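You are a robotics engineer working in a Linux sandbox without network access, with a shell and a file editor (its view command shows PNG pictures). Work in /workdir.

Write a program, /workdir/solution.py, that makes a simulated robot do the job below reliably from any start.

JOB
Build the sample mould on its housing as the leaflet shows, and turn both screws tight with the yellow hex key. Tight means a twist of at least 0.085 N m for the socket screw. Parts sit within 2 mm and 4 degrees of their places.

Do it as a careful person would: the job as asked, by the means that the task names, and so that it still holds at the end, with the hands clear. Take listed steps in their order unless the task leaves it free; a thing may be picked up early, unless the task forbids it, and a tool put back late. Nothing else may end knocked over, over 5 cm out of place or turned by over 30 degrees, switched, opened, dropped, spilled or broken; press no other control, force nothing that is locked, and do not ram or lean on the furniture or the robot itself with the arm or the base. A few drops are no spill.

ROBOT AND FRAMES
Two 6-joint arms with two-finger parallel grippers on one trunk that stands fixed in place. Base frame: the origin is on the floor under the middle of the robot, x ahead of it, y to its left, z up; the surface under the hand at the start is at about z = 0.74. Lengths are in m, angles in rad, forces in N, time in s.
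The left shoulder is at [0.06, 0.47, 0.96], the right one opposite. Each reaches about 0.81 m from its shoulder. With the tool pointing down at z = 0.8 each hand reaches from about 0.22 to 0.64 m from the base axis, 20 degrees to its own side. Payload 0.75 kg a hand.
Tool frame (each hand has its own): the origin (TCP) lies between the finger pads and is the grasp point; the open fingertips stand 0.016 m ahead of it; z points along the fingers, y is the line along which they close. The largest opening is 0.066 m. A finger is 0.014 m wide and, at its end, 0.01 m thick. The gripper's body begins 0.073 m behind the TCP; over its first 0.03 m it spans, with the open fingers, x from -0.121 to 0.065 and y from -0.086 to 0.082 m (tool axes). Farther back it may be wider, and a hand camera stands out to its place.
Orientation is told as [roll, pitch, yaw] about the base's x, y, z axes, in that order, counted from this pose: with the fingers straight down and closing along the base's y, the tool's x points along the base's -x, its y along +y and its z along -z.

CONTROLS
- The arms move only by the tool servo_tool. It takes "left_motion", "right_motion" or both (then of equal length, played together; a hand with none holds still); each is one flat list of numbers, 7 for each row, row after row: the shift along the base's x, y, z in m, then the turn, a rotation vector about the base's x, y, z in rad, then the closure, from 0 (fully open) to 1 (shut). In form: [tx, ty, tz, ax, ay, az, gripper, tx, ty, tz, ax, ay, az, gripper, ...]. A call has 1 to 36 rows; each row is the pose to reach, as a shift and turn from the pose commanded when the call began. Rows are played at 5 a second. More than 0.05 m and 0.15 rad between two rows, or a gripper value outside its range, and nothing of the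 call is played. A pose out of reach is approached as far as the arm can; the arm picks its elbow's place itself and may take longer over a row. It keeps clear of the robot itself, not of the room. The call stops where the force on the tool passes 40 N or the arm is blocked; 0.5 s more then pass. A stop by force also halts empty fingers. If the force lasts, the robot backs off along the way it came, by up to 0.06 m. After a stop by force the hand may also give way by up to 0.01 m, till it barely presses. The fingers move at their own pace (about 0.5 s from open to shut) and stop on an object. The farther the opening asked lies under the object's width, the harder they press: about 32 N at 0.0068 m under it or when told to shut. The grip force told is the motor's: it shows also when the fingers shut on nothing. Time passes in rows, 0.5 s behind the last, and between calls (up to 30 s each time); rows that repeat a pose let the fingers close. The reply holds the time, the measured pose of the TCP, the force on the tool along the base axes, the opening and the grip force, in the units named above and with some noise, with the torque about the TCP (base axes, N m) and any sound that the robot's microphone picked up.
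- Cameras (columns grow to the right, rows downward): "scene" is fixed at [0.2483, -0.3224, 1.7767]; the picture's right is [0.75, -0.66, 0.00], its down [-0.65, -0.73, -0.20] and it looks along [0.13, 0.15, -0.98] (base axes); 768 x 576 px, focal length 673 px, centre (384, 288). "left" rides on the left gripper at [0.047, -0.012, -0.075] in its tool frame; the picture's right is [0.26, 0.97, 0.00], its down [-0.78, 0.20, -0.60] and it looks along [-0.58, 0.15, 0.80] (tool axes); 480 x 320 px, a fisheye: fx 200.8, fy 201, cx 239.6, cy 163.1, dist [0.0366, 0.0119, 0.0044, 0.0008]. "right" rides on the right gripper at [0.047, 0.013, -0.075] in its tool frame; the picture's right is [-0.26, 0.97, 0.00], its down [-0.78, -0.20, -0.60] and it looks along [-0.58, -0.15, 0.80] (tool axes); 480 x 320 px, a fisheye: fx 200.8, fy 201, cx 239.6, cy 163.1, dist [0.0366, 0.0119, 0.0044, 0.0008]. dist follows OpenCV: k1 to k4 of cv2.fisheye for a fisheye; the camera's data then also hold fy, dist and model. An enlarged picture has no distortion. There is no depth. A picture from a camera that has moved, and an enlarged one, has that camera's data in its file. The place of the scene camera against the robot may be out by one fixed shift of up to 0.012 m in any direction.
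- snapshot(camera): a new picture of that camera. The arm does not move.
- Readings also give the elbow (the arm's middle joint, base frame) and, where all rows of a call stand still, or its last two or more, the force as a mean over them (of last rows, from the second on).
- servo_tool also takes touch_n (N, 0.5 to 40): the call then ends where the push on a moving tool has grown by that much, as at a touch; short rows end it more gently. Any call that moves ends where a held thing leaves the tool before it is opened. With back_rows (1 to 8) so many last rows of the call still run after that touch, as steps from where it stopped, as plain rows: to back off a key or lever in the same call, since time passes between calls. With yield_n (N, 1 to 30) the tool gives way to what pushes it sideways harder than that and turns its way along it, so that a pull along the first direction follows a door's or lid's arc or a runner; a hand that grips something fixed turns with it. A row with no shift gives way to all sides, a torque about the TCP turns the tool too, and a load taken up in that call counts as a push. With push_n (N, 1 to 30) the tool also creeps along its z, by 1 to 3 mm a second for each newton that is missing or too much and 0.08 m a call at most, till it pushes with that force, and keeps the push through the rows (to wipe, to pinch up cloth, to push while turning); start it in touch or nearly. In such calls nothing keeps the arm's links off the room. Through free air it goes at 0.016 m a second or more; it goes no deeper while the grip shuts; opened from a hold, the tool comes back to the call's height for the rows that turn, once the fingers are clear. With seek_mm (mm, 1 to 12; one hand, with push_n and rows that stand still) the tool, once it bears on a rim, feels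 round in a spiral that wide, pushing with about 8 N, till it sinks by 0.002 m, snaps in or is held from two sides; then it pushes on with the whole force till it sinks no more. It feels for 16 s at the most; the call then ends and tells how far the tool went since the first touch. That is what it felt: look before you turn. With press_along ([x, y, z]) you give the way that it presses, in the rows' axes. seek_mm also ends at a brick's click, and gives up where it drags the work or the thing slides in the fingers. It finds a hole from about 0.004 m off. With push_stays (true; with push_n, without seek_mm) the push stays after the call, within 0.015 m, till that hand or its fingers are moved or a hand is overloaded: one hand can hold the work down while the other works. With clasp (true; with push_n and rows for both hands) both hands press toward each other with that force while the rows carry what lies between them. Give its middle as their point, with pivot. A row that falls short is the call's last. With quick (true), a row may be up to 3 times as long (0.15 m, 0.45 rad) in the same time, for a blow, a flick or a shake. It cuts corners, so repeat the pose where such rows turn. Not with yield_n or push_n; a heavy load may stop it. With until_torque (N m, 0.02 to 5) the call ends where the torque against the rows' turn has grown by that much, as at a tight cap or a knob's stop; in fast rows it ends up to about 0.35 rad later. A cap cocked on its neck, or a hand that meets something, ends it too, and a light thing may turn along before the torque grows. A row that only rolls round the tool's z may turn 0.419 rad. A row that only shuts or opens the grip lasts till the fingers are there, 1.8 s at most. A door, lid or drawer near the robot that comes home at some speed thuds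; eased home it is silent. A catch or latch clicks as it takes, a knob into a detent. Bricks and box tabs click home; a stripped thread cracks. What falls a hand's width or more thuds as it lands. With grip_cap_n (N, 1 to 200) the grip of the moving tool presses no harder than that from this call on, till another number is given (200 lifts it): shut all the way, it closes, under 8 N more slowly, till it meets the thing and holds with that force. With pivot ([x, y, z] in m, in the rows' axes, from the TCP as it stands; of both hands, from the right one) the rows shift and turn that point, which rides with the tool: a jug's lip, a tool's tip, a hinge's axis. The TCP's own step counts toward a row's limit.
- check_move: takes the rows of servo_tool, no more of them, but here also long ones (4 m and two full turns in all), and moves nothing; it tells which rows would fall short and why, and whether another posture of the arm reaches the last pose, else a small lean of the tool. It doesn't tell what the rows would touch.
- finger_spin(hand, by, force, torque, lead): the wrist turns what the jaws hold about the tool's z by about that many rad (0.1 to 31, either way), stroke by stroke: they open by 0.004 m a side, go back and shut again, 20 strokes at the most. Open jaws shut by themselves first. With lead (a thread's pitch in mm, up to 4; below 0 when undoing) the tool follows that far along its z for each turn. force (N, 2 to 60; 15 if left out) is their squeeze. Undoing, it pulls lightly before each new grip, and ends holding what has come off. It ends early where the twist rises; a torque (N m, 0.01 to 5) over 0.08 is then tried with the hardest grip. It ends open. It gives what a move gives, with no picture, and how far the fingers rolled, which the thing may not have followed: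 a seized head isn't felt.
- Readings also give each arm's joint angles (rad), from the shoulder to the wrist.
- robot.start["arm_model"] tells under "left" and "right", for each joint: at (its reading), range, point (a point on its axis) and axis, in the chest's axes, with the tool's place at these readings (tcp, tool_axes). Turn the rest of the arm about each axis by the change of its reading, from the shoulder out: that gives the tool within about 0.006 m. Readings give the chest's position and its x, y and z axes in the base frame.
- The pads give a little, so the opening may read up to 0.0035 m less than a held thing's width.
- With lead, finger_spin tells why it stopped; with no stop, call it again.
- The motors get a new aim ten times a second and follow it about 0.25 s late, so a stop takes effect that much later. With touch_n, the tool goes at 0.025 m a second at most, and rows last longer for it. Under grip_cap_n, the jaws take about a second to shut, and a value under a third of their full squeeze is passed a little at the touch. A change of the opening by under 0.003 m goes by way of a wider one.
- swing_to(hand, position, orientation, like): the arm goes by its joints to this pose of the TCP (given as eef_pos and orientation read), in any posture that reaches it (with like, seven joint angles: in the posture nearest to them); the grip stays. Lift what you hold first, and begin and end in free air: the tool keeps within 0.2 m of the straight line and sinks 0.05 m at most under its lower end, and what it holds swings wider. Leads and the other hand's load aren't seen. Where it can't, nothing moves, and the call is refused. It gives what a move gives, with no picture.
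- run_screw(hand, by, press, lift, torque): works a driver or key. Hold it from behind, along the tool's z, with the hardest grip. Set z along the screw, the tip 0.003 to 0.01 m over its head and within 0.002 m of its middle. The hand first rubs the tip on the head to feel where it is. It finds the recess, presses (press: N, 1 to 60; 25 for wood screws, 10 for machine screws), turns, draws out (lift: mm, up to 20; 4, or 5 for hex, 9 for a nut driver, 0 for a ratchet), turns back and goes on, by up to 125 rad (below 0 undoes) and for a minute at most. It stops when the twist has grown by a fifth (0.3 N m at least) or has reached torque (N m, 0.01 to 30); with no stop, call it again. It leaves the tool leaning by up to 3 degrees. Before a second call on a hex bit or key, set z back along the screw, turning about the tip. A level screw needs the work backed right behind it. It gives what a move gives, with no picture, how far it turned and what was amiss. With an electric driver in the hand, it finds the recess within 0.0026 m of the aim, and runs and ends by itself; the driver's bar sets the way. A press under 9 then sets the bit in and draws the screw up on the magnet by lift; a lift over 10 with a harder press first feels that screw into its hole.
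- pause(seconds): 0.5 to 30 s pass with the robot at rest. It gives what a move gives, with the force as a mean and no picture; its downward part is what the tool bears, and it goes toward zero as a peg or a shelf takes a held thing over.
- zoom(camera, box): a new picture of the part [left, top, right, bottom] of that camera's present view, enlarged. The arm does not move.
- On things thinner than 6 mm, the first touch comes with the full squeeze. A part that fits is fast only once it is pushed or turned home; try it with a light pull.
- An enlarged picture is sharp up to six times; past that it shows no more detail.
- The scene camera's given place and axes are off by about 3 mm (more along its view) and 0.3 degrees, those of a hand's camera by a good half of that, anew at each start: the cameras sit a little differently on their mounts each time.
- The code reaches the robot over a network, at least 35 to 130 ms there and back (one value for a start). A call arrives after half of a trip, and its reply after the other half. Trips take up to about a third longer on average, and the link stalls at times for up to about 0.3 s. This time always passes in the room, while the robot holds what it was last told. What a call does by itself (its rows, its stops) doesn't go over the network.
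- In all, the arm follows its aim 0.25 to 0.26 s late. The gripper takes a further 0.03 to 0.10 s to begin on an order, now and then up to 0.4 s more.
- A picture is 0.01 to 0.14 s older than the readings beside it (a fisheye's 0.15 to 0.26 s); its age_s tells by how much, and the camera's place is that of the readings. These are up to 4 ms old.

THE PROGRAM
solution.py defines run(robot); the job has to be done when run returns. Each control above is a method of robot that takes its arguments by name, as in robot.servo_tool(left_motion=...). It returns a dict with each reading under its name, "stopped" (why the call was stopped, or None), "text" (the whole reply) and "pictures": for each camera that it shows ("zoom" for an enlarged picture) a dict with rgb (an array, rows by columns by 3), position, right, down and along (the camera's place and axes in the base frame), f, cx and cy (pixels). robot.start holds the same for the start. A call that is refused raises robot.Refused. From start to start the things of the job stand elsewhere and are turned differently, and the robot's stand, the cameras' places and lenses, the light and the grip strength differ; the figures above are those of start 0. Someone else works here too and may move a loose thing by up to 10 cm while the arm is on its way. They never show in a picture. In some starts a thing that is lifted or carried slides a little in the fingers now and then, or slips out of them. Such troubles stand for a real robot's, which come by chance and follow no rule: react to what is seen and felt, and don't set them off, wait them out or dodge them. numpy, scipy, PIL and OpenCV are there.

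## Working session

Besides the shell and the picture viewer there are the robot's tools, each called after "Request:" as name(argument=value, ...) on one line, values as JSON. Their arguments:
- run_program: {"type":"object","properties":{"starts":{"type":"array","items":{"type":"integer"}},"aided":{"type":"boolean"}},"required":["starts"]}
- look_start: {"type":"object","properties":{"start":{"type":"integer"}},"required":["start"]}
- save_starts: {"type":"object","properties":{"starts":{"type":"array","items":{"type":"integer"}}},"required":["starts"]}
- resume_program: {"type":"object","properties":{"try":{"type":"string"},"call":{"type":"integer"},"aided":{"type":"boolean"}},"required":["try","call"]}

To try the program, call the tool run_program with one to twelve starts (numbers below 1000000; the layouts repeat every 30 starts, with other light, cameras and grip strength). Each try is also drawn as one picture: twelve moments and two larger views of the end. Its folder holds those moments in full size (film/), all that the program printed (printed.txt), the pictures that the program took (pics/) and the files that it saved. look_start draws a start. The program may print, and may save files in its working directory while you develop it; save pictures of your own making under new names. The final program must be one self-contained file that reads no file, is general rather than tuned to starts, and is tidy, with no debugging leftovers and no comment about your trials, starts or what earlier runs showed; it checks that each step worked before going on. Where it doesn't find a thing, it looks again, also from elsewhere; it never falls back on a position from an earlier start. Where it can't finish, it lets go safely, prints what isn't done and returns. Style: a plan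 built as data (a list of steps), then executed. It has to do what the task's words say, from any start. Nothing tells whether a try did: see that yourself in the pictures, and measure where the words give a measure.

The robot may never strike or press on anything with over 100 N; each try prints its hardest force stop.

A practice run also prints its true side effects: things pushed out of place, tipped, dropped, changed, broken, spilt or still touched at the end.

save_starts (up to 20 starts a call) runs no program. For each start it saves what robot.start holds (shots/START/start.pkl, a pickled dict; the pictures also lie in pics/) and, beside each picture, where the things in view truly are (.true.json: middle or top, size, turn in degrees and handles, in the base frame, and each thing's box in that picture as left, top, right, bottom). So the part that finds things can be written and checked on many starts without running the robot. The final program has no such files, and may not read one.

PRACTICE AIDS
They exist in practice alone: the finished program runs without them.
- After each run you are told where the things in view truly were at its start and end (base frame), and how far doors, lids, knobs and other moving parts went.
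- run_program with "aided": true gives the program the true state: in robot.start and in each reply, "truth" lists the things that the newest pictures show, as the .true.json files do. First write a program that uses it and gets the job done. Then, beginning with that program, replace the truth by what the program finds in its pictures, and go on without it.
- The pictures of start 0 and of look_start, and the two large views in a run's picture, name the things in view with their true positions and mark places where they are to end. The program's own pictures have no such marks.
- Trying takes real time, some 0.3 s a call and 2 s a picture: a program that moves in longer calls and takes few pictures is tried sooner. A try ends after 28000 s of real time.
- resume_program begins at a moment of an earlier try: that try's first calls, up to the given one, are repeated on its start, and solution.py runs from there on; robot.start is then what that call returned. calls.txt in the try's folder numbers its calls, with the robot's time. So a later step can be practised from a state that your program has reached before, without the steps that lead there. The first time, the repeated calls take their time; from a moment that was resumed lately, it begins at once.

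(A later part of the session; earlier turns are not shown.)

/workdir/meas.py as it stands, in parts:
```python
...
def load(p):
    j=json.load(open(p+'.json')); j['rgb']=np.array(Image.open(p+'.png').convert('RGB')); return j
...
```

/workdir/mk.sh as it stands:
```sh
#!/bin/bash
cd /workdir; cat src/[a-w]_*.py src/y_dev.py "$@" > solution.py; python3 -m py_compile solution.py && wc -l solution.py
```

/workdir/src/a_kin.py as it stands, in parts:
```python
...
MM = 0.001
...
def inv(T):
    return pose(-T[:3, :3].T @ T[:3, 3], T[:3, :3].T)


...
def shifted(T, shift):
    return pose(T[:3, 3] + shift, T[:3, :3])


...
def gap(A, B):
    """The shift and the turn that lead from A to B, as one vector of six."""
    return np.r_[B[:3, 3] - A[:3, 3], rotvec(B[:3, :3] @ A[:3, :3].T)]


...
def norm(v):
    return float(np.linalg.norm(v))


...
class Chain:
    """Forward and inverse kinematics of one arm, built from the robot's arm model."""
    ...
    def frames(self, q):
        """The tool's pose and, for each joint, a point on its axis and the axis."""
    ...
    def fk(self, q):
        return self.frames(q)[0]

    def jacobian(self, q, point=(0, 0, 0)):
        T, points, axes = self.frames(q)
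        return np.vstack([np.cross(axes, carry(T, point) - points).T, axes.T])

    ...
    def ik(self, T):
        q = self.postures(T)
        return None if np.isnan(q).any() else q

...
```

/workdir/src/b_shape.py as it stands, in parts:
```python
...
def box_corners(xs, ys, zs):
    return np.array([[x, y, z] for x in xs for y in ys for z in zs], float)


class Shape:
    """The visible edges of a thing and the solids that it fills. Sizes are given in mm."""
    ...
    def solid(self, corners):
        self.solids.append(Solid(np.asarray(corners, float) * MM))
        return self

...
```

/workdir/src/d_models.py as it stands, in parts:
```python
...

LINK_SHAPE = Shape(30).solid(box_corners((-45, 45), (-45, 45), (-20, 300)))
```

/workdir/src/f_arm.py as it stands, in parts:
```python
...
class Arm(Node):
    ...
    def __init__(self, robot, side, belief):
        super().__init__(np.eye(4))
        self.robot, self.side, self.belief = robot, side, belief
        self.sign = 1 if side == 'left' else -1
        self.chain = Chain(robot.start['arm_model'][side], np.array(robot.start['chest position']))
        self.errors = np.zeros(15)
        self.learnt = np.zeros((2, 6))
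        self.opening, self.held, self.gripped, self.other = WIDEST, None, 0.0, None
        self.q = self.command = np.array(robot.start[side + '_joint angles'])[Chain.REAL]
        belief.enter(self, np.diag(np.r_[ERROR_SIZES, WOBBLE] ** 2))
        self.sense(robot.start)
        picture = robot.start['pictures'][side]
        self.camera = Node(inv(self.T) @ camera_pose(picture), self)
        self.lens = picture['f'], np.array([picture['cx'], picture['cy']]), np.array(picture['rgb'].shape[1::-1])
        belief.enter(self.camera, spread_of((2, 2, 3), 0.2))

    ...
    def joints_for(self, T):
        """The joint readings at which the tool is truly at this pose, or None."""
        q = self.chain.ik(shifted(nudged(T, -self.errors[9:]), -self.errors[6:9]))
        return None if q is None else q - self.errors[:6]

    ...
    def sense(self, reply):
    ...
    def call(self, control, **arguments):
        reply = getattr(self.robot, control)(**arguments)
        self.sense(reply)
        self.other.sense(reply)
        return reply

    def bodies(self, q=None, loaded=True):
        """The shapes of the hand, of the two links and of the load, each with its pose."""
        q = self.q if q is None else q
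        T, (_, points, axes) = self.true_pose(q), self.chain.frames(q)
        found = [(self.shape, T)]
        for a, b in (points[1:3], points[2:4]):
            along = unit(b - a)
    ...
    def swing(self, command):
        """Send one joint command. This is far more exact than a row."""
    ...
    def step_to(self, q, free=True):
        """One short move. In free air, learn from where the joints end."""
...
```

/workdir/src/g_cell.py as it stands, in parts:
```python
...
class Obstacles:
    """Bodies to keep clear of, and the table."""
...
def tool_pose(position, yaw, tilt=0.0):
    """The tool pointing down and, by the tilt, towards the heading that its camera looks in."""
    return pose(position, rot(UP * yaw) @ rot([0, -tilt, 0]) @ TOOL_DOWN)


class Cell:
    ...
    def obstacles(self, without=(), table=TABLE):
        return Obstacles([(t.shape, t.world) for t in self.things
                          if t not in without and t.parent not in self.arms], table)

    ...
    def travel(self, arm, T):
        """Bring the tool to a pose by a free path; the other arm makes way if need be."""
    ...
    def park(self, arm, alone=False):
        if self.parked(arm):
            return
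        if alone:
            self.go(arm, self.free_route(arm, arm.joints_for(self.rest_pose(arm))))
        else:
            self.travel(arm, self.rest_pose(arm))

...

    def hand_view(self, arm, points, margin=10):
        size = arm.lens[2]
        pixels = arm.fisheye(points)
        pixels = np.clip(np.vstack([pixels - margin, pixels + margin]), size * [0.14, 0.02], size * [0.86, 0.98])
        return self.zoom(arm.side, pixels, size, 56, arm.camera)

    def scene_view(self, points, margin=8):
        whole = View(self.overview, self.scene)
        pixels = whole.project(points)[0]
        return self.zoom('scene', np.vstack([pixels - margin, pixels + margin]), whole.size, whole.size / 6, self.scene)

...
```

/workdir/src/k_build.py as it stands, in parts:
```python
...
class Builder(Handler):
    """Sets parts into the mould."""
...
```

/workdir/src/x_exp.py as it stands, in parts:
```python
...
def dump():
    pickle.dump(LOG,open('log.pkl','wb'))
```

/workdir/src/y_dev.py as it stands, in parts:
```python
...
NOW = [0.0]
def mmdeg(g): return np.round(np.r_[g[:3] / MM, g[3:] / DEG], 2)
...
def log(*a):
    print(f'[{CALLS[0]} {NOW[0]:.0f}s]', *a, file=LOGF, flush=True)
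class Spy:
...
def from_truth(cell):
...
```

```bash
cd /workdir && cut -c1-260 runs/013_start3/log.txt | tail -8; cut -c1-260 runs/013_start33/log.txt; ls runs/013_start33/ov; cat mont.py
```

```text
[16 42s] left [-0.1381  0.2597 -0.3709  0.4944  1.1566 -1.6966] [2.0546 1.5476 0.3592] [-0. -0.  0. -0. -0.  0.]
[16 42s] right [ 0.4734  0.252  -0.1427 -2.1127  1.4099  2.7963] [3.5754 2.0877 1.0146] [-0.36  0.3  -0.31 -0.12 -0.05 -0.05]
[16 42s] CHECKPOINT 0 16
[16 42s] ##### ejector plate
[16 42s] chain ejector plate cpu=1.1 left G[2.0, 0.0, 18.0] [0.39, 0.13] dir[0.0, -0.0, -1.0] op64 -> [0.32, 0.1] dir[0.0, 0.0, -1.0] op64 ; right G[-7.0, 0.0, 20.0] [0.32, 0.1] dir[0.66, 0.38, -0.64] op64 -> [0.5, -0.2] dir[-0.0, 0.77, -0.64] op57
[17 45s] grip left 64.0 -> 66.2 [ 0.    0.    0.2  -0.04 -0.11 -0.01]
[19 52s] fit ['0019_l'] Q=0.36 cpu=0.2 ejector:0.36/434 | ejector[1.3, 2.1, 0.0, -0.0, -0.0, -0.6] left[-1.2, 1.6, 0.1, 0.0, -0.2, -0.0]
[19 52s] TROUBLE the ejector plate is not where it was
[3 9s] fit ['0003_l'] Q=0.94 cpu=0.2 ?:0.94/167 | cam[2.5, 3.1, 4.5, 0.1, 0.2, 0.1]
[4 9s] fit ['0004_l'] Q=0.82 cpu=0.7 housing:0.74/269 pin rac:0.78/134 screw r:0.44/4 key sta:0.70/27 key:0.70/21 ejector:0.89/142 core pl:0.81/104 insert:0.79/68 cavity :0.85/101 pin:0.74/32 spring:0.83/61 pin:0.68/32 spring:0.67/38 screw:0.57/20 screw:0.66/2
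[6 13s] fit ['0006_l'] Q=0.79 cpu=0.6 pin rac:0.77/128 screw r:0.57/81 ejector:0.91/172 core pl:0.81/30 insert:0.74/65 bush:0.61/62 pin:0.70/32 spring:0.78/23 pin:0.64/30 spring:0.69/35 screw:0.62/36 screw:0.46/17 | left[0.9, -0.5, 1.0, 0.2, -0.2, 0.1]
[8 20s] fit ['0008_l'] Q=0.88 cpu=0.2 ejector:0.88/132 retaine:0.88/100 core pl:0.51/11 spring:0.77/57 | left[0.3, -0.2, -0.8, 0.0, -0.2, -0.1]
[11 31s] fit ['0011_r'] Q=0.93 cpu=0.2 ?:0.93/152 | cam[0.2, 1.7, -1.1, 0.1, -0.2, -0.0]
[12 31s] fit ['0012_r'] Q=0.80 cpu=0.6 housing:0.75/385 pin rac:0.79/25 core pl:0.45/18 insert:0.75/112 cavity :0.87/122 spring:0.90/78 screw:0.65/42 | housing[0.6, 0.4, -0.0, 0.0, 0.0, -0.1] right[0.3, -3.2, 1.0, 1.8, 1.4, 1.1]
[14 36s] fit ['0014_r'] Q=0.83 cpu=0.5 housing:0.80/377 pin rac:0.87/121 screw r:0.63/9 ejector:0.89/88 retaine:0.83/81 core pl:0.72/127 insert:0.62/31 cavity :0.82/40 pin:0.76/26 spring:0.65/29 pin:0.75/26 spring:0.78/40 screw:0.69/45 | screw r[1.6, -0.3, -0.
[16 42s] fit ['0016_r'] Q=0.86 cpu=0.5 housing:0.76/90 key sta:0.82/53 key:0.75/41 insert:0.83/97 cavity :0.87/169 spring:0.89/81 screw:0.65/42 | key sta[0.6, 0.2, -0.0, 0.0, 0.0, 0.0] key[-0.0, 0.1, 0.0, 0.3, 0.2, -0.9] right[0.8, 0.3, 0.2, 0.3, -0.2, 0.0]
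[16 42s] left [-0.0961  0.2614 -0.2086  0.4977  0.993  -1.6002] [2.6505 1.4222 0.7714] [-0. -0.  0.  0. -0.  0.]
[16 42s] right [ 0.3183  0.1905 -0.0524 -2.0956  1.3745  2.6707] [3.6864 3.2113 0.9315] [-0.26  0.42 -0.22 -0.23  0.01 -0.04]
[16 42s] CHECKPOINT 0 16
[16 42s] ##### ejector plate
[16 42s] chain ejector plate cpu=1.7 left G[2.0, -0.0, 18.0] [0.39, 0.13] dir[0.0, -0.0, -1.0] op64 -> [0.32, 0.1] dir[0.0, 0.0, -1.0] op64 ; right G[-7.0, 0.0, 20.0] [0.32, 0.1] dir[0.66, 0.38, -0.64] op64 -> [0.5, -0.2] dir[-0.0, 0.77, -0.64] op57
[17 46s] grip left 64.0 -> 66.3 [ 0.   0.1 -0.   0.  -0.   0. ]
[19 52s] fit ['0019_l'] Q=0.90 cpu=0.1 ejector:0.90/436 | left[-0.1, 0.2, 0.6, -0.0, -0.0, -0.0]
[25 57s] fit ['0025_l'] Q=0.90 cpu=0.2 ejector:0.90/443 | left[-1.0, -0.6, -2.5, -0.1, -0.2, 0.0]
[27 60s] grip left 41.0 -> 49.9 [ 1.1   1.02 -0.33  0.03 -0.24  0.18]
[32 63s] fit ['0032_l'] Q=0.91 cpu=0.2 ejector:0.91/411 | ejector[-0.8, -0.0, 2.3, 0.0, 0.3, -0.0]
[34 67s] fit ['0034_l'] Q=0.89 cpu=0.2 pin rac:0.41/4 ejector:0.89/409 | 
[37 69s] fit ['0037_l'] Q=0.88 cpu=0.2 ejector:0.88/409 | 
[40 73s] grip left 64.0 -> 63.8 [ 0.01 -0.09  0.1   0.06 -0.1   0.  ]
[44 76s] fit ['0044_l'] Q=0.90 cpu=0.2 ejector:0.90/440 | ejector[-0.3, -0.2, 0.0, -0.0, 0.0, 0.5] left[0.0, -0.6, 2.2, 0.1, 0.3, -0.1]
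[44 76s] chain ejector plate cpu=0.3 right G[-7.0, 0.0, 20.0] [0.32, 0.1] dir[0.66, 0.39, -0.64] op64 -> [0.5, -0.2] dir[-0.0, 0.77, -0.64] op57
[45 78s] grip right 64.0 -> 65.9 [ 0.1  0.3 -0.   0.  -0.  -0. ]
[48 89s] fit ['0048_r'] Q=0.86 cpu=0.2 ejector:0.89/474 retaine:0.74/126 core pl:0.66/18 spring:0.70/72 | ejector[0.9, 0.2, 0.0, -0.1, 0.1, 0.1] right[1.3, 1.4, -1.5, -0.3, -0.2, 0.3]
[52 93s] NOTE right hand out of reach, approached as far as the arm can: row 1 (row 1: the arm would meet the robot's body; short by 0.005 m and 0.0 rad)
[53 93s] fit ['0053_r'] Q=0.87 cpu=0.2 ejector:0.91/491 retaine:0.76/118 core pl:0.38/14 spring:0.70/61 | 
[54 94s] NOTE right hand out of reach, approached as far as the arm can: row 1 (row 1: the arm would meet the robot's body; short by 0.012 m and 0.0 rad)
[58 98s] NOTE right hand out of reach, approached as far as the arm can: row 1 (row 1: the arm would meet the robot's body; short by 0.011 m and 0.017 rad)
[61 101s] grip right 41.0 -> 41.2 [-0.09 -0.42 -0.83 -0.03  0.19 -0.03]
[62 103s] grip right 64.0 -> 63.3 [ 0.1   0.4  -0.02  0.26  0.16  0.06]
[65 105s] TROUBLE the right hand missed the ejector plate
0003_l.jpg
0004_l.jpg
0006_l.jpg
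0008_l.jpg
0011_r.jpg
0012_r.jpg
0014_r.jpg
0016_r.jpg
0019_l.jpg
0025_l.jpg
0032_l.jpg
0034_l.jpg
0037_l.jpg
0044_l.jpg
0048_r.jpg
0053_r.jpg
import sys
from PIL import Image
def mont(files,out,cols=2,w=None):
    ims=[Image.open(f).convert('RGB') if isinstance(f,str) else f for f in files]
    if w: ims=[i.resize((w,int(i.height*w/i.width)),Image.LANCZOS) for i in ims]
    W=max(i.width for i in ims);H=max(i.height for i in ims)
    rows=(len(ims)+cols-1)//cols
    M=Image.new('RGB',(W*cols,H*rows))
    for k,i in enumerate(ims): M.paste(i,((k%cols)*W,(k//cols)*H))
    M.save(out)
if __name__=='__main__':
    mont(sys.argv[4:],sys.argv[1],int(sys.argv[2]),int(sys.argv[3]) or None)
```

View /workdir/runs/013_start33/film.png

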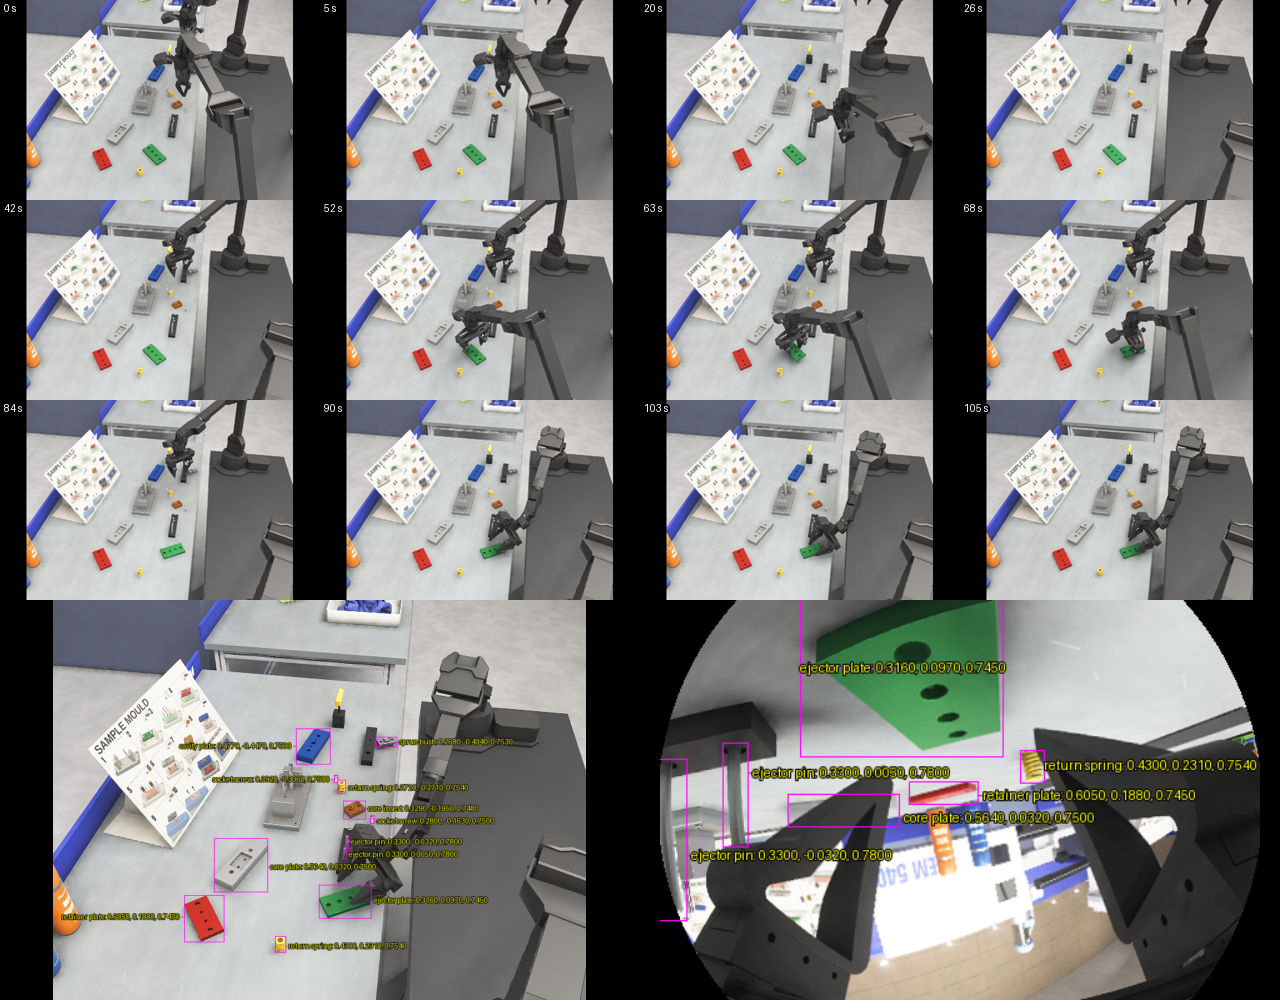

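```bash
cd /workdir && cat > e12.py <<'E'
def run(robot):
    cell=Builder(Spy(robot)); from_truth(cell); L,R=cell.arms
    cell.park(L)
    out=[]
    for y,tilt,yaw,xs in ((-.1,0,0,(.06,.1,.14,.17,.2,.23,.26)),(-.1,0,1.57,(.14,.2,.26)),(-.1,.87,0,(.22,.26,.3,.33,.36,.39)),(.1,.87,.5,(.26,.3,.33,.36)),(-.2,.87,1.57,(.14,.18,.22,.26)),(-.7,0,0,(.1,.17,.23)),(-.47,0,0,(.23,.26))):
        for x in xs:
            T=tool_pose([x,y,.755],yaw,tilt); b=R.chain.fk(R.command)
            rows=[np.r_[gap(b,shifted(T,[0,0,h])),0] for h in (.25,0)]
            r=robot.check_move(right_motion=np.concatenate(rows).tolist())
            log(x,y,tilt,yaw,r['text'][:230].replace('\n',' | '))
E
./mk.sh e12.py
```

```text
1656 solution.py
```

Request:
run_program(starts=[3], aided=true)

```text
start 3: the program ran to its end; ended at 10 s after 30 calls; force stops 0; side effects: none; picture: runs/014_start3/film.png
truly, at the start (base frame, m): ejector plate middle [0.391, 0.129, 0.745], turned 139.0 degrees; retainer plate middle [0.605, 0.188, 0.745], turned -52.0 degrees; core plate middle [0.564, 0.032, 0.75], turned 70.0 degrees; core insert middle [0.329, -0.195, 0.748], turned 43.0 degrees; cavity plate middle [0.477, -0.447, 0.75], turned -103.0 degrees; sprue bush middle [0.268, -0.494, 0.753], turned -156.0 degrees; ejector pin middle [0.33, 0.005, 0.78], turned -90.0 degrees; return spring middle [0.43, 0.231, 0.754], turned 92.0 degrees; ejector pin middle [0.33, -0.032, 0.78], turned -90.0 degrees; return spring middle [0.372, -0.271, 0.754], turned 146.0 degrees; socket screw middle [0.28, -0.163, 0.75], turned 79.0 degrees; socket screw middle [0.392, -0.306, 0.75], turned -14.0 degrees; t-handle hex key middle [0.42, -0.58, 0.796], turned -90.0 degrees
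truly, at the end (base frame, m): ejector plate middle [0.391, 0.129, 0.745], turned 139.0 degrees; retainer plate middle [0.605, 0.188, 0.745], turned -52.0 degrees; core plate middle [0.564, 0.032, 0.75], turned 70.0 degrees; core insert middle [0.329, -0.195, 0.748], turned 43.0 degrees; cavity plate middle [0.477, -0.447, 0.75], turned -103.0 degrees; sprue bush middle [0.268, -0.494, 0.753], turned -156.0 degrees; ejector pin middle [0.33, 0.005, 0.78], turned -90.0 degrees; return spring middle [0.43, 0.231, 0.754], turned 92.0 degrees; ejector pin middle [0.33, -0.032, 0.78], turned -90.0 degrees; return spring middle [0.372, -0.271, 0.754], turned 146.0 degrees; socket screw middle [0.28, -0.163, 0.75], turned 79.0 degrees; socket screw middle [0.392, -0.306, 0.75], turned -14.0 degrees; t-handle hex key middle [0.42, -0.58, 0.796], turned -90.0 degrees
```

```bash
cd /workdir && cut -c1-200 runs/014_start3/log.txt
```

```text
[1 6s] 0.06 -0.1 0 0 right hand would fall short: row 2 (row 2: the arm would meet the robot's body; short by 0.094 m and 0.0 rad; no clear posture reaches the last pose from here)
[1 6s] 0.1 -0.1 0 0 right hand would fall short: row 2 (row 2: the arm would meet the robot's body; short by 0.094 m and 0.0 rad; no clear posture reaches the last pose from here)
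[1 6s] 0.14 -0.1 0 0 right hand would fall short: row 2 (row 2: the arm would meet the robot's body; short by 0.094 m and 0.0 rad; no clear posture reaches the last pose from here)
[1 6s] 0.17 -0.1 0 0 right hand would fall short: row 2 (row 2: the arm would meet the robot's body; short by 0.095 m and 0.0 rad; no clear posture reaches the last pose from here)
[1 6s] 0.2 -0.1 0 0 right hand would fall short: row 2 (row 2: the arm would meet the robot's body; short by 0.033 m and 0.0 rad; no clear posture reaches the last pose from here; it does with the too
[1 6s] 0.23 -0.1 0 0 right hand would fall short: row 2 (row 2: the arm would meet the robot's body; short by 0.007 m and 0.0 rad; no clear posture reaches the last pose from here; it does with the to
[1 6s] 0.26 -0.1 0 0 every row is in reach
[1 6s] 0.14 -0.1 0 1.57 right hand would fall short: row 2 (row 2: the arm would meet the robot's body; short by 0.092 m and 0.0 rad; no clear posture reaches the last pose from here)
[1 6s] 0.2 -0.1 0 1.57 right hand would fall short: row 2 (row 2: the arm would meet the robot's body; short by 0.09 m and 0.0 rad; no clear posture reaches the last pose from here)
[1 6s] 0.26 -0.1 0 1.57 every row is in reach
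[1 6s] 0.22 -0.1 0.87 0 right hand would fall short: row 2 (row 2: the arm would meet the robot's body; short by 0.076 m and 0.0 rad; no clear posture reaches the last pose from here)
[1 6s] 0.26 -0.1 0.87 0 right hand would fall short: row 2 (row 2: the arm would meet the robot's body; short by 0.076 m and 0.0 rad; no clear posture reaches the last pose from here)
[1 6s] 0.3 -0.1 0.87 0 right hand would fall short: row 2 (row 2: the arm would meet the robot's body; short by 0.023 m and 0.0 rad; no clear posture reaches the last pose from here; it does with the 
[1 6s] 0.33 -0.1 0.87 0 every row is in reach
[1 6s] 0.36 -0.1 0.87 0 every row is in reach
[1 6s] 0.39 -0.1 0.87 0 every row is in reach
[1 6s] 0.26 0.1 0.87 0.5 right hand would fall short: row 2 (row 2: the arm would meet the robot's body; short by 0.076 m and 0.0 rad; no clear posture reaches the last pose from here)
[1 6s] 0.3 0.1 0.87 0.5 right hand would fall short: row 2 (row 2: the arm would meet the robot's body; short by 0.026 m and 0.0 rad; no clear posture reaches the last pose from here; it does with the
[1 6s] 0.33 0.1 0.87 0.5 every row is in reach
[1 6s] 0.36 0.1 0.87 0.5 every row is in reach
[1 6s] 0.14 -0.2 0.87 1.57 right hand would fall short: row 2 (row 2: the arm would meet the robot's body; short by 0.088 m and 0.0 rad; no clear posture reaches the last pose from here)
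[1 6s] 0.18 -0.2 0.87 1.57 right hand would fall short: row 2 (row 2: the arm would meet the robot's body; short by 0.088 m and 0.0 rad; no clear posture reaches the last pose from here)
[1 6s] 0.22 -0.2 0.87 1.57 right hand would fall short: row 2 (row 2: the arm would meet the robot's body; short by 0.086 m and 0.0 rad; no clear posture reaches the last pose from here)
[1 6s] 0.26 -0.2 0.87 1.57 every row is in reach
[1 6s] 0.1 -0.7 0 0 every row is in reach
[1 6s] 0.17 -0.7 0 0 every row is in reach
[1 6s] 0.23 -0.7 0 0 every row is in reach
[1 6s] 0.23 -0.47 0 0 right hand would fall short: row 2 (row 2: the arm would meet the robot's body; short by 0.038 m and 0.0 rad; no clear posture reaches the last pose from here; it does with the t
[1 6s] 0.26 -0.47 0 0 every row is in reach
```

```bash
cd /workdir && python3 - <<'E'
s=open('src/d_models.py').read()
s=s.replace("LINK_SHAPE = ","PLATFORM = Shape(30).solid(box_corners((-300, 193), (-610, 610), (700, 846)))\nLINK_SHAPE = ")
open('src/d_models.py','w').write(s)
s=open('src/g_cell.py').read()
s=s.replace('''        return Obstacles([(t.shape, t.world) for t in self.things
                          if t not in without and t.parent not in self.arms], table)''','''        bodies = [(t.shape, t.world) for t in self.things if t not in without and t.parent not in self.arms]
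        return Obstacles(bodies + [(PLATFORM, np.eye(4))], table)''')
s=s.replace('''    def hand_view(self, arm, points, margin=10):
''','''    def hand_view(self, arm, points, margin=10):
        arm.rest()
''')
s=s.replace('''    def scene_view(self, points, margin=8):
''','''    def scene_view(self, points, margin=8):
        self.arms[0].rest()
''')
open('src/g_cell.py','w').write(s)
s=open('src/f_arm.py').read()
s=s.replace('''        self.other.sense(reply)
        return reply
''','''        self.other.sense(reply)
        self.restless = self.other.restless = control != 'pause'
        return reply

    def rest(self):
        """Let the last move die away; pictures are a little older than readings."""
        if self.restless:
            self.call('pause', seconds=0.5)
''')
s=s.replace("        self.learnt = np.zeros((2, 6))\n","        self.learnt, self.restless = np.zeros((2, 6)), False\n")
open('src/f_arm.py','w').write(s)
E
cat > e12.py <<'E'
def run(robot):
    cell=Builder(Spy(robot)); from_truth(cell); L,R=cell.arms
    cell.park(L)
    rg=np.random.default_rng(0); out=[]
    for k in range(3):
        T=tool_pose([.45,-.3,.9]+rg.uniform(-1,1,3)*[.03,.03,0],rg.uniform(.3,1.5),rg.uniform(.2,.5))
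        cell.travel(R,shifted(T,[0,0,.03]))
        for d in ([0,0,18],[0,0,6],[0,0,3],[0,0,1],[1,0,1],[1,1,1],[0,0,1],[0,0,4]):
            G=shifted(T,np.array(d)*MM); R.step_to(R.joints_for(G)); a=[mmdeg(gap(G,R.T))[:3].tolist()]; t0=NOW[0]
            for j in range(3): R.call('pause',seconds=.5); a.append(mmdeg(gap(G,R.T))[:3].tolist())
            log(d,a,np.round((R.q-R.command)*1e3,1))
E
./mk.sh e12.py
```

```text
1666 solution.py
```

Request:
run_program(starts=[3], aided=true)

```text
start 3: the program ran to its end; ended at 123 s after 110 calls; force stops 0; side effects: none; picture: runs/015_start3/film.png
truly, at the start (base frame, m): ejector plate middle [0.391, 0.129, 0.745], turned 139.0 degrees; retainer plate middle [0.605, 0.188, 0.745], turned -52.0 degrees; core plate middle [0.564, 0.032, 0.75], turned 70.0 degrees; core insert middle [0.329, -0.195, 0.748], turned 43.0 degrees; cavity plate middle [0.477, -0.447, 0.75], turned -103.0 degrees; sprue bush middle [0.268, -0.494, 0.753], turned -156.0 degrees; ejector pin middle [0.33, 0.005, 0.78], turned -90.0 degrees; return spring middle [0.43, 0.231, 0.754], turned 92.0 degrees; ejector pin middle [0.33, -0.032, 0.78], turned -90.0 degrees; return spring middle [0.372, -0.271, 0.754], turned 146.0 degrees; socket screw middle [0.28, -0.163, 0.75], turned 79.0 degrees; socket screw middle [0.392, -0.306, 0.75], turned -14.0 degrees; t-handle hex key middle [0.42, -0.58, 0.796], turned -90.0 degrees
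truly, at the end (base frame, m): ejector plate middle [0.391, 0.129, 0.745], turned 139.0 degrees; retainer plate middle [0.605, 0.188, 0.745], turned -52.0 degrees; core plate middle [0.564, 0.032, 0.75], turned 70.0 degrees; core insert middle [0.329, -0.195, 0.748], turned 43.0 degrees; cavity plate middle [0.477, -0.447, 0.75], turned -103.0 degrees; sprue bush middle [0.268, -0.494, 0.753], turned -156.0 degrees; ejector pin middle [0.33, 0.005, 0.78], turned -90.0 degrees; return spring middle [0.43, 0.231, 0.754], turned 92.0 degrees; ejector pin middle [0.33, -0.032, 0.78], turned -90.0 degrees; return spring middle [0.372, -0.271, 0.754], turned 146.0 degrees; socket screw middle [0.28, -0.163, 0.75], turned 79.0 degrees; socket screw middle [0.392, -0.306, 0.75], turned -14.0 degrees; t-handle hex key middle [0.42, -0.58, 0.796], turned -90.0 degrees; leaflet middle [0.807, -0.214, 0.873], turned -97.0 degrees
```

```bash
cd /workdir && cut -c1-200 runs/015_start3/log.txt; sed -n 3,14p runs/015_start3/calls.txt
```

```text
[7 14s] [0, 0, 18] [[-0.62, -0.19, -0.0], [-0.42, -0.39, -0.5], [-0.72, -0.39, -0.9], [-1.22, -0.29, -1.4]] [-3.   0.9  0.2  5.4  4.9 -2.9]
[11 19s] [0, 0, 6] [[0.38, 0.01, 0.1], [0.08, -0.19, -0.5], [-0.22, -0.19, -0.9], [-0.52, -0.29, -1.3]] [-2.1  2.1 -2.7  0.1  9.9 -2.3]
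[15 23s] [0, 0, 3] [[-0.02, 0.21, -0.7], [-0.12, 0.11, -1.1], [-0.42, -0.09, -1.4], [-0.62, -0.29, -1.7]] [ 3.3  2.8 -1.8 -6.8  6.4  3.6]
[19 27s] [0, 0, 1] [[1.28, 0.51, 1.4], [1.78, 0.61, 1.7], [1.98, 0.71, 1.8], [2.38, 0.81, 2.0]] [ 2.5  2.4 12.7 -3.9  3.3  5. ]
[23 31s] [1, 0, 1] [[-0.92, -1.39, -1.0], [-1.32, -1.59, -1.5], [-1.92, -1.69, -2.2], [-2.22, -1.89, -2.5]] [ 1.4  1.9  0.9 -3.9 -2.6  2.1]
[28 36s] [1, 1, 1] [[0.58, 0.51, 1.0], [0.98, 1.01, 1.4], [1.28, 1.21, 1.5], [1.58, 1.41, 1.7]] [-2.7  2.5  9.3  2.8  7.3 -4.2]
[33 41s] [0, 0, 1] [[0.58, 0.21, 0.3], [0.28, 0.01, 0.3], [0.18, -0.09, 0.3], [-0.12, -0.09, 0.1]] [ 0.8 36.3 -0.5  3.6  2.6  0.3]
[38 46s] [0, 0, 4] [[-0.62, 0.01, -0.5], [-0.12, 0.31, 0.1], [0.08, 0.51, 0.6], [0.28, 0.41, 1.0]] [-1.4 36.3 11.6 -2.5 -1.9  1.1]
[44 54s] [0, 0, 18] [[-0.57, 0.1, -0.1], [-0.77, 0.0, -0.6], [-0.97, 0.0, -1.0], [-1.27, 0.1, -1.5]] [-0.4  1.3  2.  -5.   0.6  7.4]
[48 58s] [0, 0, 6] [[0.23, -0.1, 0.4], [0.43, 0.0, -0.7], [0.13, -0.1, -1.1], [-0.07, -0.1, -1.4]] [ 2.5  3.3 -1.1 -5.7  2.4  7.1]
[52 62s] [0, 0, 3] [[0.13, -0.1, -0.1], [-0.07, -0.3, -0.8], [-0.27, -0.4, -1.2], [-0.47, -0.3, -1.4]] [ 1.9  2.6 -1.6 -5.7  5.3  4.3]
[56 66s] [0, 0, 1] [[-0.07, -0.4, -0.3], [-0.47, -0.1, -0.8], [-1.17, -0.4, -1.0], [-1.37, -0.4, -1.3]] [-1.   0.6  1.1 -5.7  5.1  3.5]
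[61 71s] [1, 0, 1] [[0.13, 0.2, 0.1], [0.53, 0.2, 0.3], [1.03, 0.4, 0.6], [1.33, 0.4, 0.7]] [ 0.4  4.5  8.9  2.6  2.4 -6.2]
[65 75s] [1, 1, 1] [[0.33, -0.4, 0.0], [0.03, -0.4, 0.1], [-0.27, -0.7, 0.0], [-0.47, -0.7, 0.1]] [-2.5 39.7 -4.9 -3.9 11.9  0.7]
[69 80s] [0, 0, 1] [[-0.67, 0.5, -0.7], [-0.87, 0.4, -0.7], [-0.97, 0.2, -0.7], [-1.17, 0.1, -0.6]] [  2.5  40.7  -4.6 -10.6  11.1   8.5]
[74 84s] [0, 0, 4] [[0.33, 0.0, 0.4], [0.43, 0.1, 1.1], [0.73, 0.0, 1.8], [1.23, 0.1, 2.5]] [ 3.4 36.9 13.5 -4.  -4.6  2.9]
[79 92s] [0, 0, 18] [[-0.85, 0.64, 0.0], [-1.05, 0.64, -0.9], [-1.35, 0.64, -1.3], [-1.35, 0.54, -1.8]] [ 0.4  1.4  2.6 -7.3 -0.2  6.1]
[83 96s] [0, 0, 6] [[0.05, -0.46, -0.2], [-0.05, -1.16, -1.1], [-0.25, -1.26, -1.4], [-0.25, -1.16, -1.4]] [ 1.1  1.2  0.6 -1.6  3.8  3.8]
[87 100s] [0, 0, 3] [[0.05, -0.86, -0.8], [-0.45, -0.86, -1.3], [-0.65, -0.86, -1.6], [-0.85, -0.46, -1.7]] [ 0.3  2.   0.7 -6.2  5.9  5. ]
[91 104s] [0, 0, 1] [[0.05, -0.46, 0.1], [-0.15, -0.56, -0.3], [-0.35, -0.76, -0.8], [-0.45, -0.76, -1.1]] [ 2.2  3.2 -0.8 -8.6  8.   3.7]
[96 109s] [1, 0, 1] [[1.15, 0.54, 0.6], [1.65, 0.74, 0.9], [1.85, 0.84, 1.4], [2.25, 0.84, 1.6]] [ 1.2  2.4 13.4 -2.9  2.6 -0.7]
[100 113s] [1, 1, 1] [[-0.65, -0.36, -0.7], [-1.45, 0.14, -1.1], [-1.75, 0.14, -1.5], [-1.95, -0.26, -1.9]] [-3.6  4.2 -2.8  5.2  3.8 -7.3]
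[105 118s] [0, 0, 1] [[-0.35, -0.06, -0.3], [-0.25, -0.46, -0.2], [-0.35, -0.56, -0.1], [-0.35, -0.86, -0.0]] [ 0.8 37.2 -2.4 -1.3 10.9 -1.5]
[110 123s] [0, 0, 4] [[1.85, 0.44, 2.0], [2.05, 0.54, 2.6], [2.35, 0.94, 3.1], [2.55, 0.94, 3.6]] [ 0.5 35.2 13.1  0.7 -4.   4.2]
3 10.2 s swing_to
4 11.1 s swing_to
5 12.2 s pause
6 13.3 s pause
7 14.4 s pause
8 15.3 s swing_to
9 16.4 s pause
10 17.5 s pause
11 18.6 s pause
12 19.4 s swing_to
13 20.5 s pause
14 21.6 s pause
```

```bash
cd /workdir && cat > e12.py <<'E'
def run(robot):
    cell=Builder(Spy(robot)); from_truth(cell); L,R=cell.arms
    cell.park(L)
    rg=np.random.default_rng(int(abs(robot.start['pictures']['scene']['position'][0])*1e5)); out=[]
    T=tool_pose([.48,-.22,.92],rg.uniform(.3,1.5),rg.uniform(.2,.5))
    cell.travel(R,T); c0=R.command
    for k in range(7):
        R.swing(c0+rg.choice([-1,1],6)*np.array([8,35,25,10,12,10])*1e-3 if k!=4 else R.command); rec=[np.r_[NOW[0],R.q-R.command]]
        for s in (.5,1,2,4,8,16):
            R.call('pause',seconds=s); rec.append(np.r_[NOW[0],R.q-R.command])
        out.append(rec)
    pickle.dump(np.array(out),open('creep.pkl','wb'))
E
./mk.sh e12.py
```

```text
1667 solution.py
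```

Request:
run_program(starts=[3,33], aided=true)

```text
start 3: the program ran to its end; ended at 262 s after 51 calls; force stops 0; side effects: none; picture: runs/016_start3/film.png
truly, at the start (base frame, m): ejector plate middle [0.391, 0.129, 0.745], turned 139.0 degrees; retainer plate middle [0.605, 0.188, 0.745], turned -52.0 degrees; core plate middle [0.564, 0.032, 0.75], turned 70.0 degrees; core insert middle [0.329, -0.195, 0.748], turned 43.0 degrees; cavity plate middle [0.477, -0.447, 0.75], turned -103.0 degrees; sprue bush middle [0.268, -0.494, 0.753], turned -156.0 degrees; ejector pin middle [0.33, 0.005, 0.78], turned -90.0 degrees; return spring middle [0.43, 0.231, 0.754], turned 92.0 degrees; ejector pin middle [0.33, -0.032, 0.78], turned -90.0 degrees; return spring middle [0.372, -0.271, 0.754], turned 146.0 degrees; socket screw middle [0.28, -0.163, 0.75], turned 79.0 degrees; socket screw middle [0.392, -0.306, 0.75], turned -14.0 degrees; t-handle hex key middle [0.42, -0.58, 0.796], turned -90.0 degrees
truly, at the end (base frame, m): ejector plate middle [0.391, 0.129, 0.745], turned 139.0 degrees; retainer plate middle [0.605, 0.188, 0.745], turned -52.0 degrees; core plate middle [0.564, 0.032, 0.75], turned 70.0 degrees; core insert middle [0.329, -0.195, 0.748], turned 43.0 degrees; cavity plate middle [0.477, -0.447, 0.75], turned -103.0 degrees; sprue bush middle [0.268, -0.494, 0.753], turned -156.0 degrees; ejector pin middle [0.33, 0.005, 0.78], turned -90.0 degrees; return spring middle [0.43, 0.231, 0.754], turned 92.0 degrees; ejector pin middle [0.33, -0.032, 0.78], turned -90.0 degrees; return spring middle [0.372, -0.271, 0.754], turned 146.0 degrees; socket screw middle [0.28, -0.163, 0.75], turned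 79.0 degrees; socket screw middle [0.392, -0.306, 0.75], turned -14.0 degrees; leaflet middle [0.807, -0.214, 0.873], turned -97.0 degrees; t-handle hex key middle [0.42, -0.58, 0.796], turned -90.0 degrees

start 33: the program ran to its end; ended at 260 s after 51 calls; force stops 0; side effects: none; picture: runs/016_start33/film.png
truly, at the start (base frame, m): ejector plate middle [0.391, 0.129, 0.745], turned 139.0 degrees; retainer plate middle [0.605, 0.188, 0.745], turned -52.0 degrees; core plate middle [0.564, 0.032, 0.75], turned 70.0 degrees; core insert middle [0.329, -0.195, 0.748], turned 43.0 degrees; cavity plate middle [0.477, -0.447, 0.75], turned -103.0 degrees; sprue bush middle [0.268, -0.494, 0.753], turned -156.0 degrees; ejector pin middle [0.33, 0.005, 0.78], turned -90.0 degrees; return spring middle [0.43, 0.231, 0.754], turned 92.0 degrees; ejector pin middle [0.33, -0.032, 0.78], turned -90.0 degrees; return spring middle [0.372, -0.271, 0.754], turned 146.0 degrees; socket screw middle [0.28, -0.163, 0.75], turned 79.0 degrees; socket screw middle [0.392, -0.306, 0.75], turned -14.0 degrees
truly, at the end (base frame, m): ejector plate middle [0.391, 0.129, 0.745], turned 139.0 degrees; retainer plate middle [0.605, 0.188, 0.745], turned -52.0 degrees; core plate middle [0.564, 0.032, 0.75], turned 70.0 degrees; core insert middle [0.329, -0.195, 0.748], turned 43.0 degrees; cavity plate middle [0.477, -0.447, 0.75], turned -103.0 degrees; sprue bush middle [0.268, -0.494, 0.753], turned -156.0 degrees; ejector pin middle [0.33, 0.005, 0.78], turned -90.0 degrees; return spring middle [0.43, 0.231, 0.754], turned 92.0 degrees; ejector pin middle [0.33, -0.032, 0.78], turned -90.0 degrees; return spring middle [0.372, -0.271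, 0.754], turned 146.0 degrees; socket screw middle [0.28, -0.163, 0.75], turned 79.0 degrees; socket screw middle [0.392, -0.306, 0.75], turned -14.0 degrees; leaflet middle [0.807, -0.214, 0.873], turned -97.0 degrees; t-handle hex key middle [0.42, -0.58, 0.796], turned -90.0 degrees
```

```bash
cd /workdir && python3 - <<'E'
import pickle,numpy as np
np.set_printoptions(precision=1,suppress=True,linewidth=200)
for r in ('3','33'):
    d=pickle.load(open(f'runs/016_start{r}/creep.pkl','rb'))
    print('t',d[0,:,0]-d[0,0,0])
    for j in range(6):
        print('J',j,' | '.join(' '.join(f'{v*1e3:.1f}' for v in d[k,:,1+j]) for k in range(7 if r=='3' else 4)))
E
```

```text
t [ 0.   1.1  2.7  5.3  9.9 18.5 35.1]
J 0 2.4 2.8 2.2 2.1 1.5 1.6 0.9 | 0.9 0.9 1.2 -0.1 -0.3 -0.4 -0.4 | -0.6 -0.7 -1.0 -1.1 -0.8 -0.8 -0.4 | -1.1 -0.9 -1.1 -1.0 -0.7 -0.5 -0.4 | -0.4 -0.4 -0.4 -0.2 -0.2 -0.2 -0.2 | -4.0 -3.9 -3.7 -3.1 -2.6 -1.3 -0.7 | -1.7 -1.9 -2.0 -1.0 -0.9 -0.8 -0.9
J 1 27.2 26.8 26.8 27.0 26.1 24.0 23.2 | 23.0 22.4 22.1 21.6 21.5 19.6 18.5 | 19.0 19.5 19.5 19.2 18.4 17.1 16.9 | 17.7 17.3 17.3 17.3 17.1 16.9 15.8 | 15.8 15.8 15.8 15.8 15.8 15.7 15.5 | 0.6 1.4 1.9 3.5 4.2 6.9 9.7 | 9.0 9.2 9.7 10.1 11.8 13.2 16.1
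J 2 13.6 12.2 11.4 8.3 6.0 5.3 2.7 | 2.7 3.9 4.5 6.6 6.7 8.6 8.6 | -0.4 -0.5 0.9 3.1 4.2 7.4 6.3 | 5.0 5.8 6.2 6.9 7.1 7.5 8.9 | 8.9 8.9 8.9 8.5 8.5 8.3 8.2 | 10.0 10.0 10.0 8.2 8.9 7.4 7.2 | 9.5 6.6 5.3 4.6 2.4 1.7 0.3
J 3 1.7 -0.4 -0.4 -0.6 -0.1 -2.3 -1.8 | 1.2 1.2 -0.2 2.8 2.7 2.8 2.0 | 0.9 1.5 1.4 1.4 1.2 1.2 1.1 | 0.6 0.6 0.7 0.7 0.6 0.5 0.7 | 0.7 0.7 0.7 0.6 0.6 0.6 0.6 | 6.8 6.7 6.7 5.3 5.2 4.7 3.4 | 4.2 4.4 4.4 1.8 1.7 1.7 1.6
J 4 8.4 8.1 5.9 6.8 6.9 3.7 5.1 | -3.4 -4.1 -3.4 -5.0 -3.0 -2.9 -1.8 | -2.4 -0.8 -0.2 -1.0 0.6 -1.2 0.1 | 1.7 0.3 -0.1 -0.8 -0.9 -1.0 -3.3 | -3.3 -3.3 -3.3 -2.9 -2.9 -2.6 -2.4 | -4.9 -4.8 -5.2 -3.1 -4.5 -2.8 -1.4 | 5.1 5.8 6.4 5.7 6.1 5.4 5.9
J 5 -1.6 -0.8 -0.4 0.6 -0.3 1.3 0.3 | 0.3 0.3 1.5 -1.6 -1.8 -1.9 0.4 | -1.2 -3.5 -3.8 -3.9 -3.4 -3.5 -3.0 | -1.0 -0.8 -1.1 -1.0 -0.6 -0.5 -0.5 | -0.5 -0.5 -0.5 -0.2 -0.2 -0.2 -0.2 | -9.4 -9.2 -9.0 -8.5 -8.0 -6.4 -7.0 | -7.8 -8.2 -8.2 -5.7 -5.6 -5.4 -5.5
t [ 0.   1.1  2.6  5.2  9.8 18.3 34.9]
J 0 0.3 0.6 0.8 -0.0 -0.9 0.4 -1.6 | -4.2 -3.9 -3.6 -4.2 -2.3 -1.7 -0.7 | 1.2 1.1 1.4 0.4 0.0 0.7 1.1 | -0.1 -0.6 -0.4 -0.1 -0.5 -1.5 -0.7
J 1 0.6 3.0 3.4 3.9 4.9 7.3 9.6 | 42.7 43.1 42.1 40.3 38.1 34.4 28.2 | 28.2 27.9 27.0 26.3 25.8 23.3 21.1 | 21.1 21.5 20.8 20.2 20.6 19.7 18.8
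J 2 -3.0 -0.1 0.3 1.3 3.9 4.6 6.0 | 6.9 4.4 4.7 4.2 3.6 4.3 6.4 | 6.2 6.4 7.3 7.2 5.3 5.9 5.9 | 17.4 14.1 14.0 11.8 8.8 7.0 5.4
J 3 6.1 2.0 2.3 4.9 4.7 0.8 4.1 | 4.4 4.4 3.8 6.3 3.0 1.7 1.4 | 2.8 2.0 1.3 3.4 3.2 -0.7 -3.5 | -0.2 1.5 1.0 0.4 0.0 3.5 1.2
J 4 -1.2 -2.1 -0.8 0.4 -0.2 1.1 1.1 | 4.8 6.9 5.7 5.7 5.8 3.9 1.9 | -7.8 -5.7 -0.6 -0.9 1.5 1.7 2.1 | 5.2 4.9 3.8 3.6 2.2 1.5 2.3
J 5 -6.0 -0.5 -0.5 -3.3 -4.8 0.6 -3.8 | -4.9 -4.7 -3.9 -7.5 -3.2 -1.8 -2.5 | -3.8 -1.5 -0.6 -3.1 -2.5 1.1 4.5 | -1.7 -1.8 -1.2 -0.7 -0.8 -4.6 -0.4
```

```bash
cd /workdir && cat > sim1.py <<'E'
from dev import *
st=pickle.load(open('shots/0/start.pkl','rb')); C=Chain(st['arm_model']['right'],np.array(st['chest position']))
TAU=np.array([15,43,10,15,15,18.])
def model(q):
    T,points,_=C.frames(q); r=norm(((T[:3,3]+points[3])/2-points[0])[:2])
    mid=np.array([0,1+48*r,7,0,0,0])*1e-3; half=np.array([3.2,10+23*r,10.5,3.5,5,4])*1e-3
    return mid,half
rg=np.random.default_rng(0); CASES=[]
while len(CASES)<60:
    q=C.ik(tool_pose([rg.uniform(.45,.55),rg.uniform(-.25,-.1),rg.uniform(.79,.88)],rg.uniform(0,1.6),rg.uniform(0,.7)))
    if q is not None and q[2]>.55: CASES.append((C.jacobian(q,(0,0,.025)),np.linalg.inv(C.jacobian(q)),*model(q)))
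J=np.array([c[0] for c in CASES]*10); Ji=np.array([c[1] for c in CASES]*10); MID=np.array([c[2] for c in CASES]*10); HALF=np.array([c[3] for c in CASES]*10); N=len(J)
mv=lambda A,x:np.einsum('nij,nj->ni',A,x)
def trial(p,noise=.55,verbose=False):
    rg=np.random.default_rng(1)
    mid=MID+rg.normal(size=(N,6))*np.array([.3,2,1.3,.5,1,.5])*1e-3; half=HALF*(1+.12*rg.normal(size=(N,6)))
    x0=np.c_[rg.normal(size=(N,2))*.8e-3,np.full(N,3e-3),rg.normal(size=(N,3))*4e-3]
    q=mv(np.linalg.inv(J),x0); I=np.zeros((N,6)); last=np.zeros((N,6)); done=np.zeros(N,bool); err=np.full(N,2e-3); calls=np.full(N,30.)
    W=np.array([1,1,p['wz'],.02,.02,.02]); pen=np.array([p['p0'],.05,.05,p['pw'],p['pw'],p['pw']])
    A=J*W[:,None]; S=np.linalg.solve(np.transpose(A,(0,2,1))@A+np.diag(pen**2),np.transpose(A,(0,2,1)))
    for k in range(30):
        x=mv(J,q); nz=np.c_[rg.normal(size=(N,3))*.06e-3,rg.normal(size=(N,3))*1.2e-3]; xr=x+nz; qr=q+mv(Ji,nz)
        lat=np.hypot(xr[:,0],xr[:,1]); zt=np.maximum(xr[:,2]-p['step']*1e-3,np.minimum(p['fun']*(lat-p['tol']*1e-3)-.5e-3,1.5e-3))
        miss=-xr; miss[:,2]=zt-xr[:,2]
        d=mv(S,miss*W)
        I=np.where(d*last>0,I*p['keep']+p['ki']*d,0); last=d
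        a=np.array([p['a0'],p['a1'],p['a2'],p['aw'],p['aw'],p['aw']]); d0=np.array([p['d0'],p['d1'],p['d2'],2,2,2])*1e-3
        u=a*HALF*np.clip(d/d0,-1,1)+p['kp']*d+I
        cmd=qr-MID+u+mv(Ji,np.c_[rg.normal(size=(N,3))*noise*1e-3,rg.normal(size=(N,3))*2.5e-3])
        uu=cmd+mid-q; c=np.clip(uu,-half,half); q=q+(uu-c)+c*(1-np.exp(-.9/TAU))
        xn=mv(J,q); hit=(xn[:,2]<0)&~done; f=(x[:,2]/(x[:,2]-xn[:,2]+1e-12))[:,None]; xh=x+(xn-x)*f
        err[hit]=np.hypot(xh[hit,0],xh[hit,1]); calls[hit]=k+1; done|=hit
    if verbose: print(np.percentile(err,[50,75,90,97])*1e3,calls.mean(),done.mean())
    return np.mean(np.minimum(err*1e3,1)**2)*100+calls.mean()*.5
p=dict(wz=.5,p0=.05,pw=.3,step=.8,fun=4,tol=.2,keep=1,ki=.3,kp=.5,a0=.7,a1=.85,a2=.7,aw=.5,d0=.5,d1=1,d2=1)
for noise in (.55,):
    best=trial(p,noise,True); r2=np.random.default_rng(2)
    for it in range(700):
        n={k:v*np.exp(.2*r2.normal()) if r2.random()<.3 else v for k,v in p.items()}; n['keep']=min(n['keep'],1); s=trial(n,noise)
        if s<best: best,p=s,n
    print({k:round(v,2) for k,v in p.items()},best)
    for nz in (.3,.55,.9): trial(p,nz,True)
E
time OMP_NUM_THREADS=1 python3 sim1.py
```

```text
[0.4128 0.9018 2.     2.    ] 14.3 0.845
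{'wz': np.float64(0.41), 'p0': np.float64(0.1), 'pw': np.float64(0.14), 'step': np.float64(2.59), 'fun': np.float64(1.48), 'tol': np.float64(0.22), 'keep': 1, 'ki': np.float64(0.28), 'kp': np.float64(0.52), 'a0': np.float64(0.85), 'a1': np.float64(0.8), 'a2': np.float64(0.71), 'aw': np.float64(0.59), 'd0': np.float64(0.48), 'd1': np.float64(1.16), 'd2': np.float64(1.65)} 21.367970995924836
[0.2474 0.4042 0.6389 0.9717] 6.735 0.9983333333333333
[0.2775 0.4667 0.685  1.1416] 6.786666666666667 0.9983333333333333
[0.3913 0.7393 1.2613 1.8978] 7.2683333333333335 0.995
real	0m27.828s
user	0m27.209s
sys	0m0.132s
```

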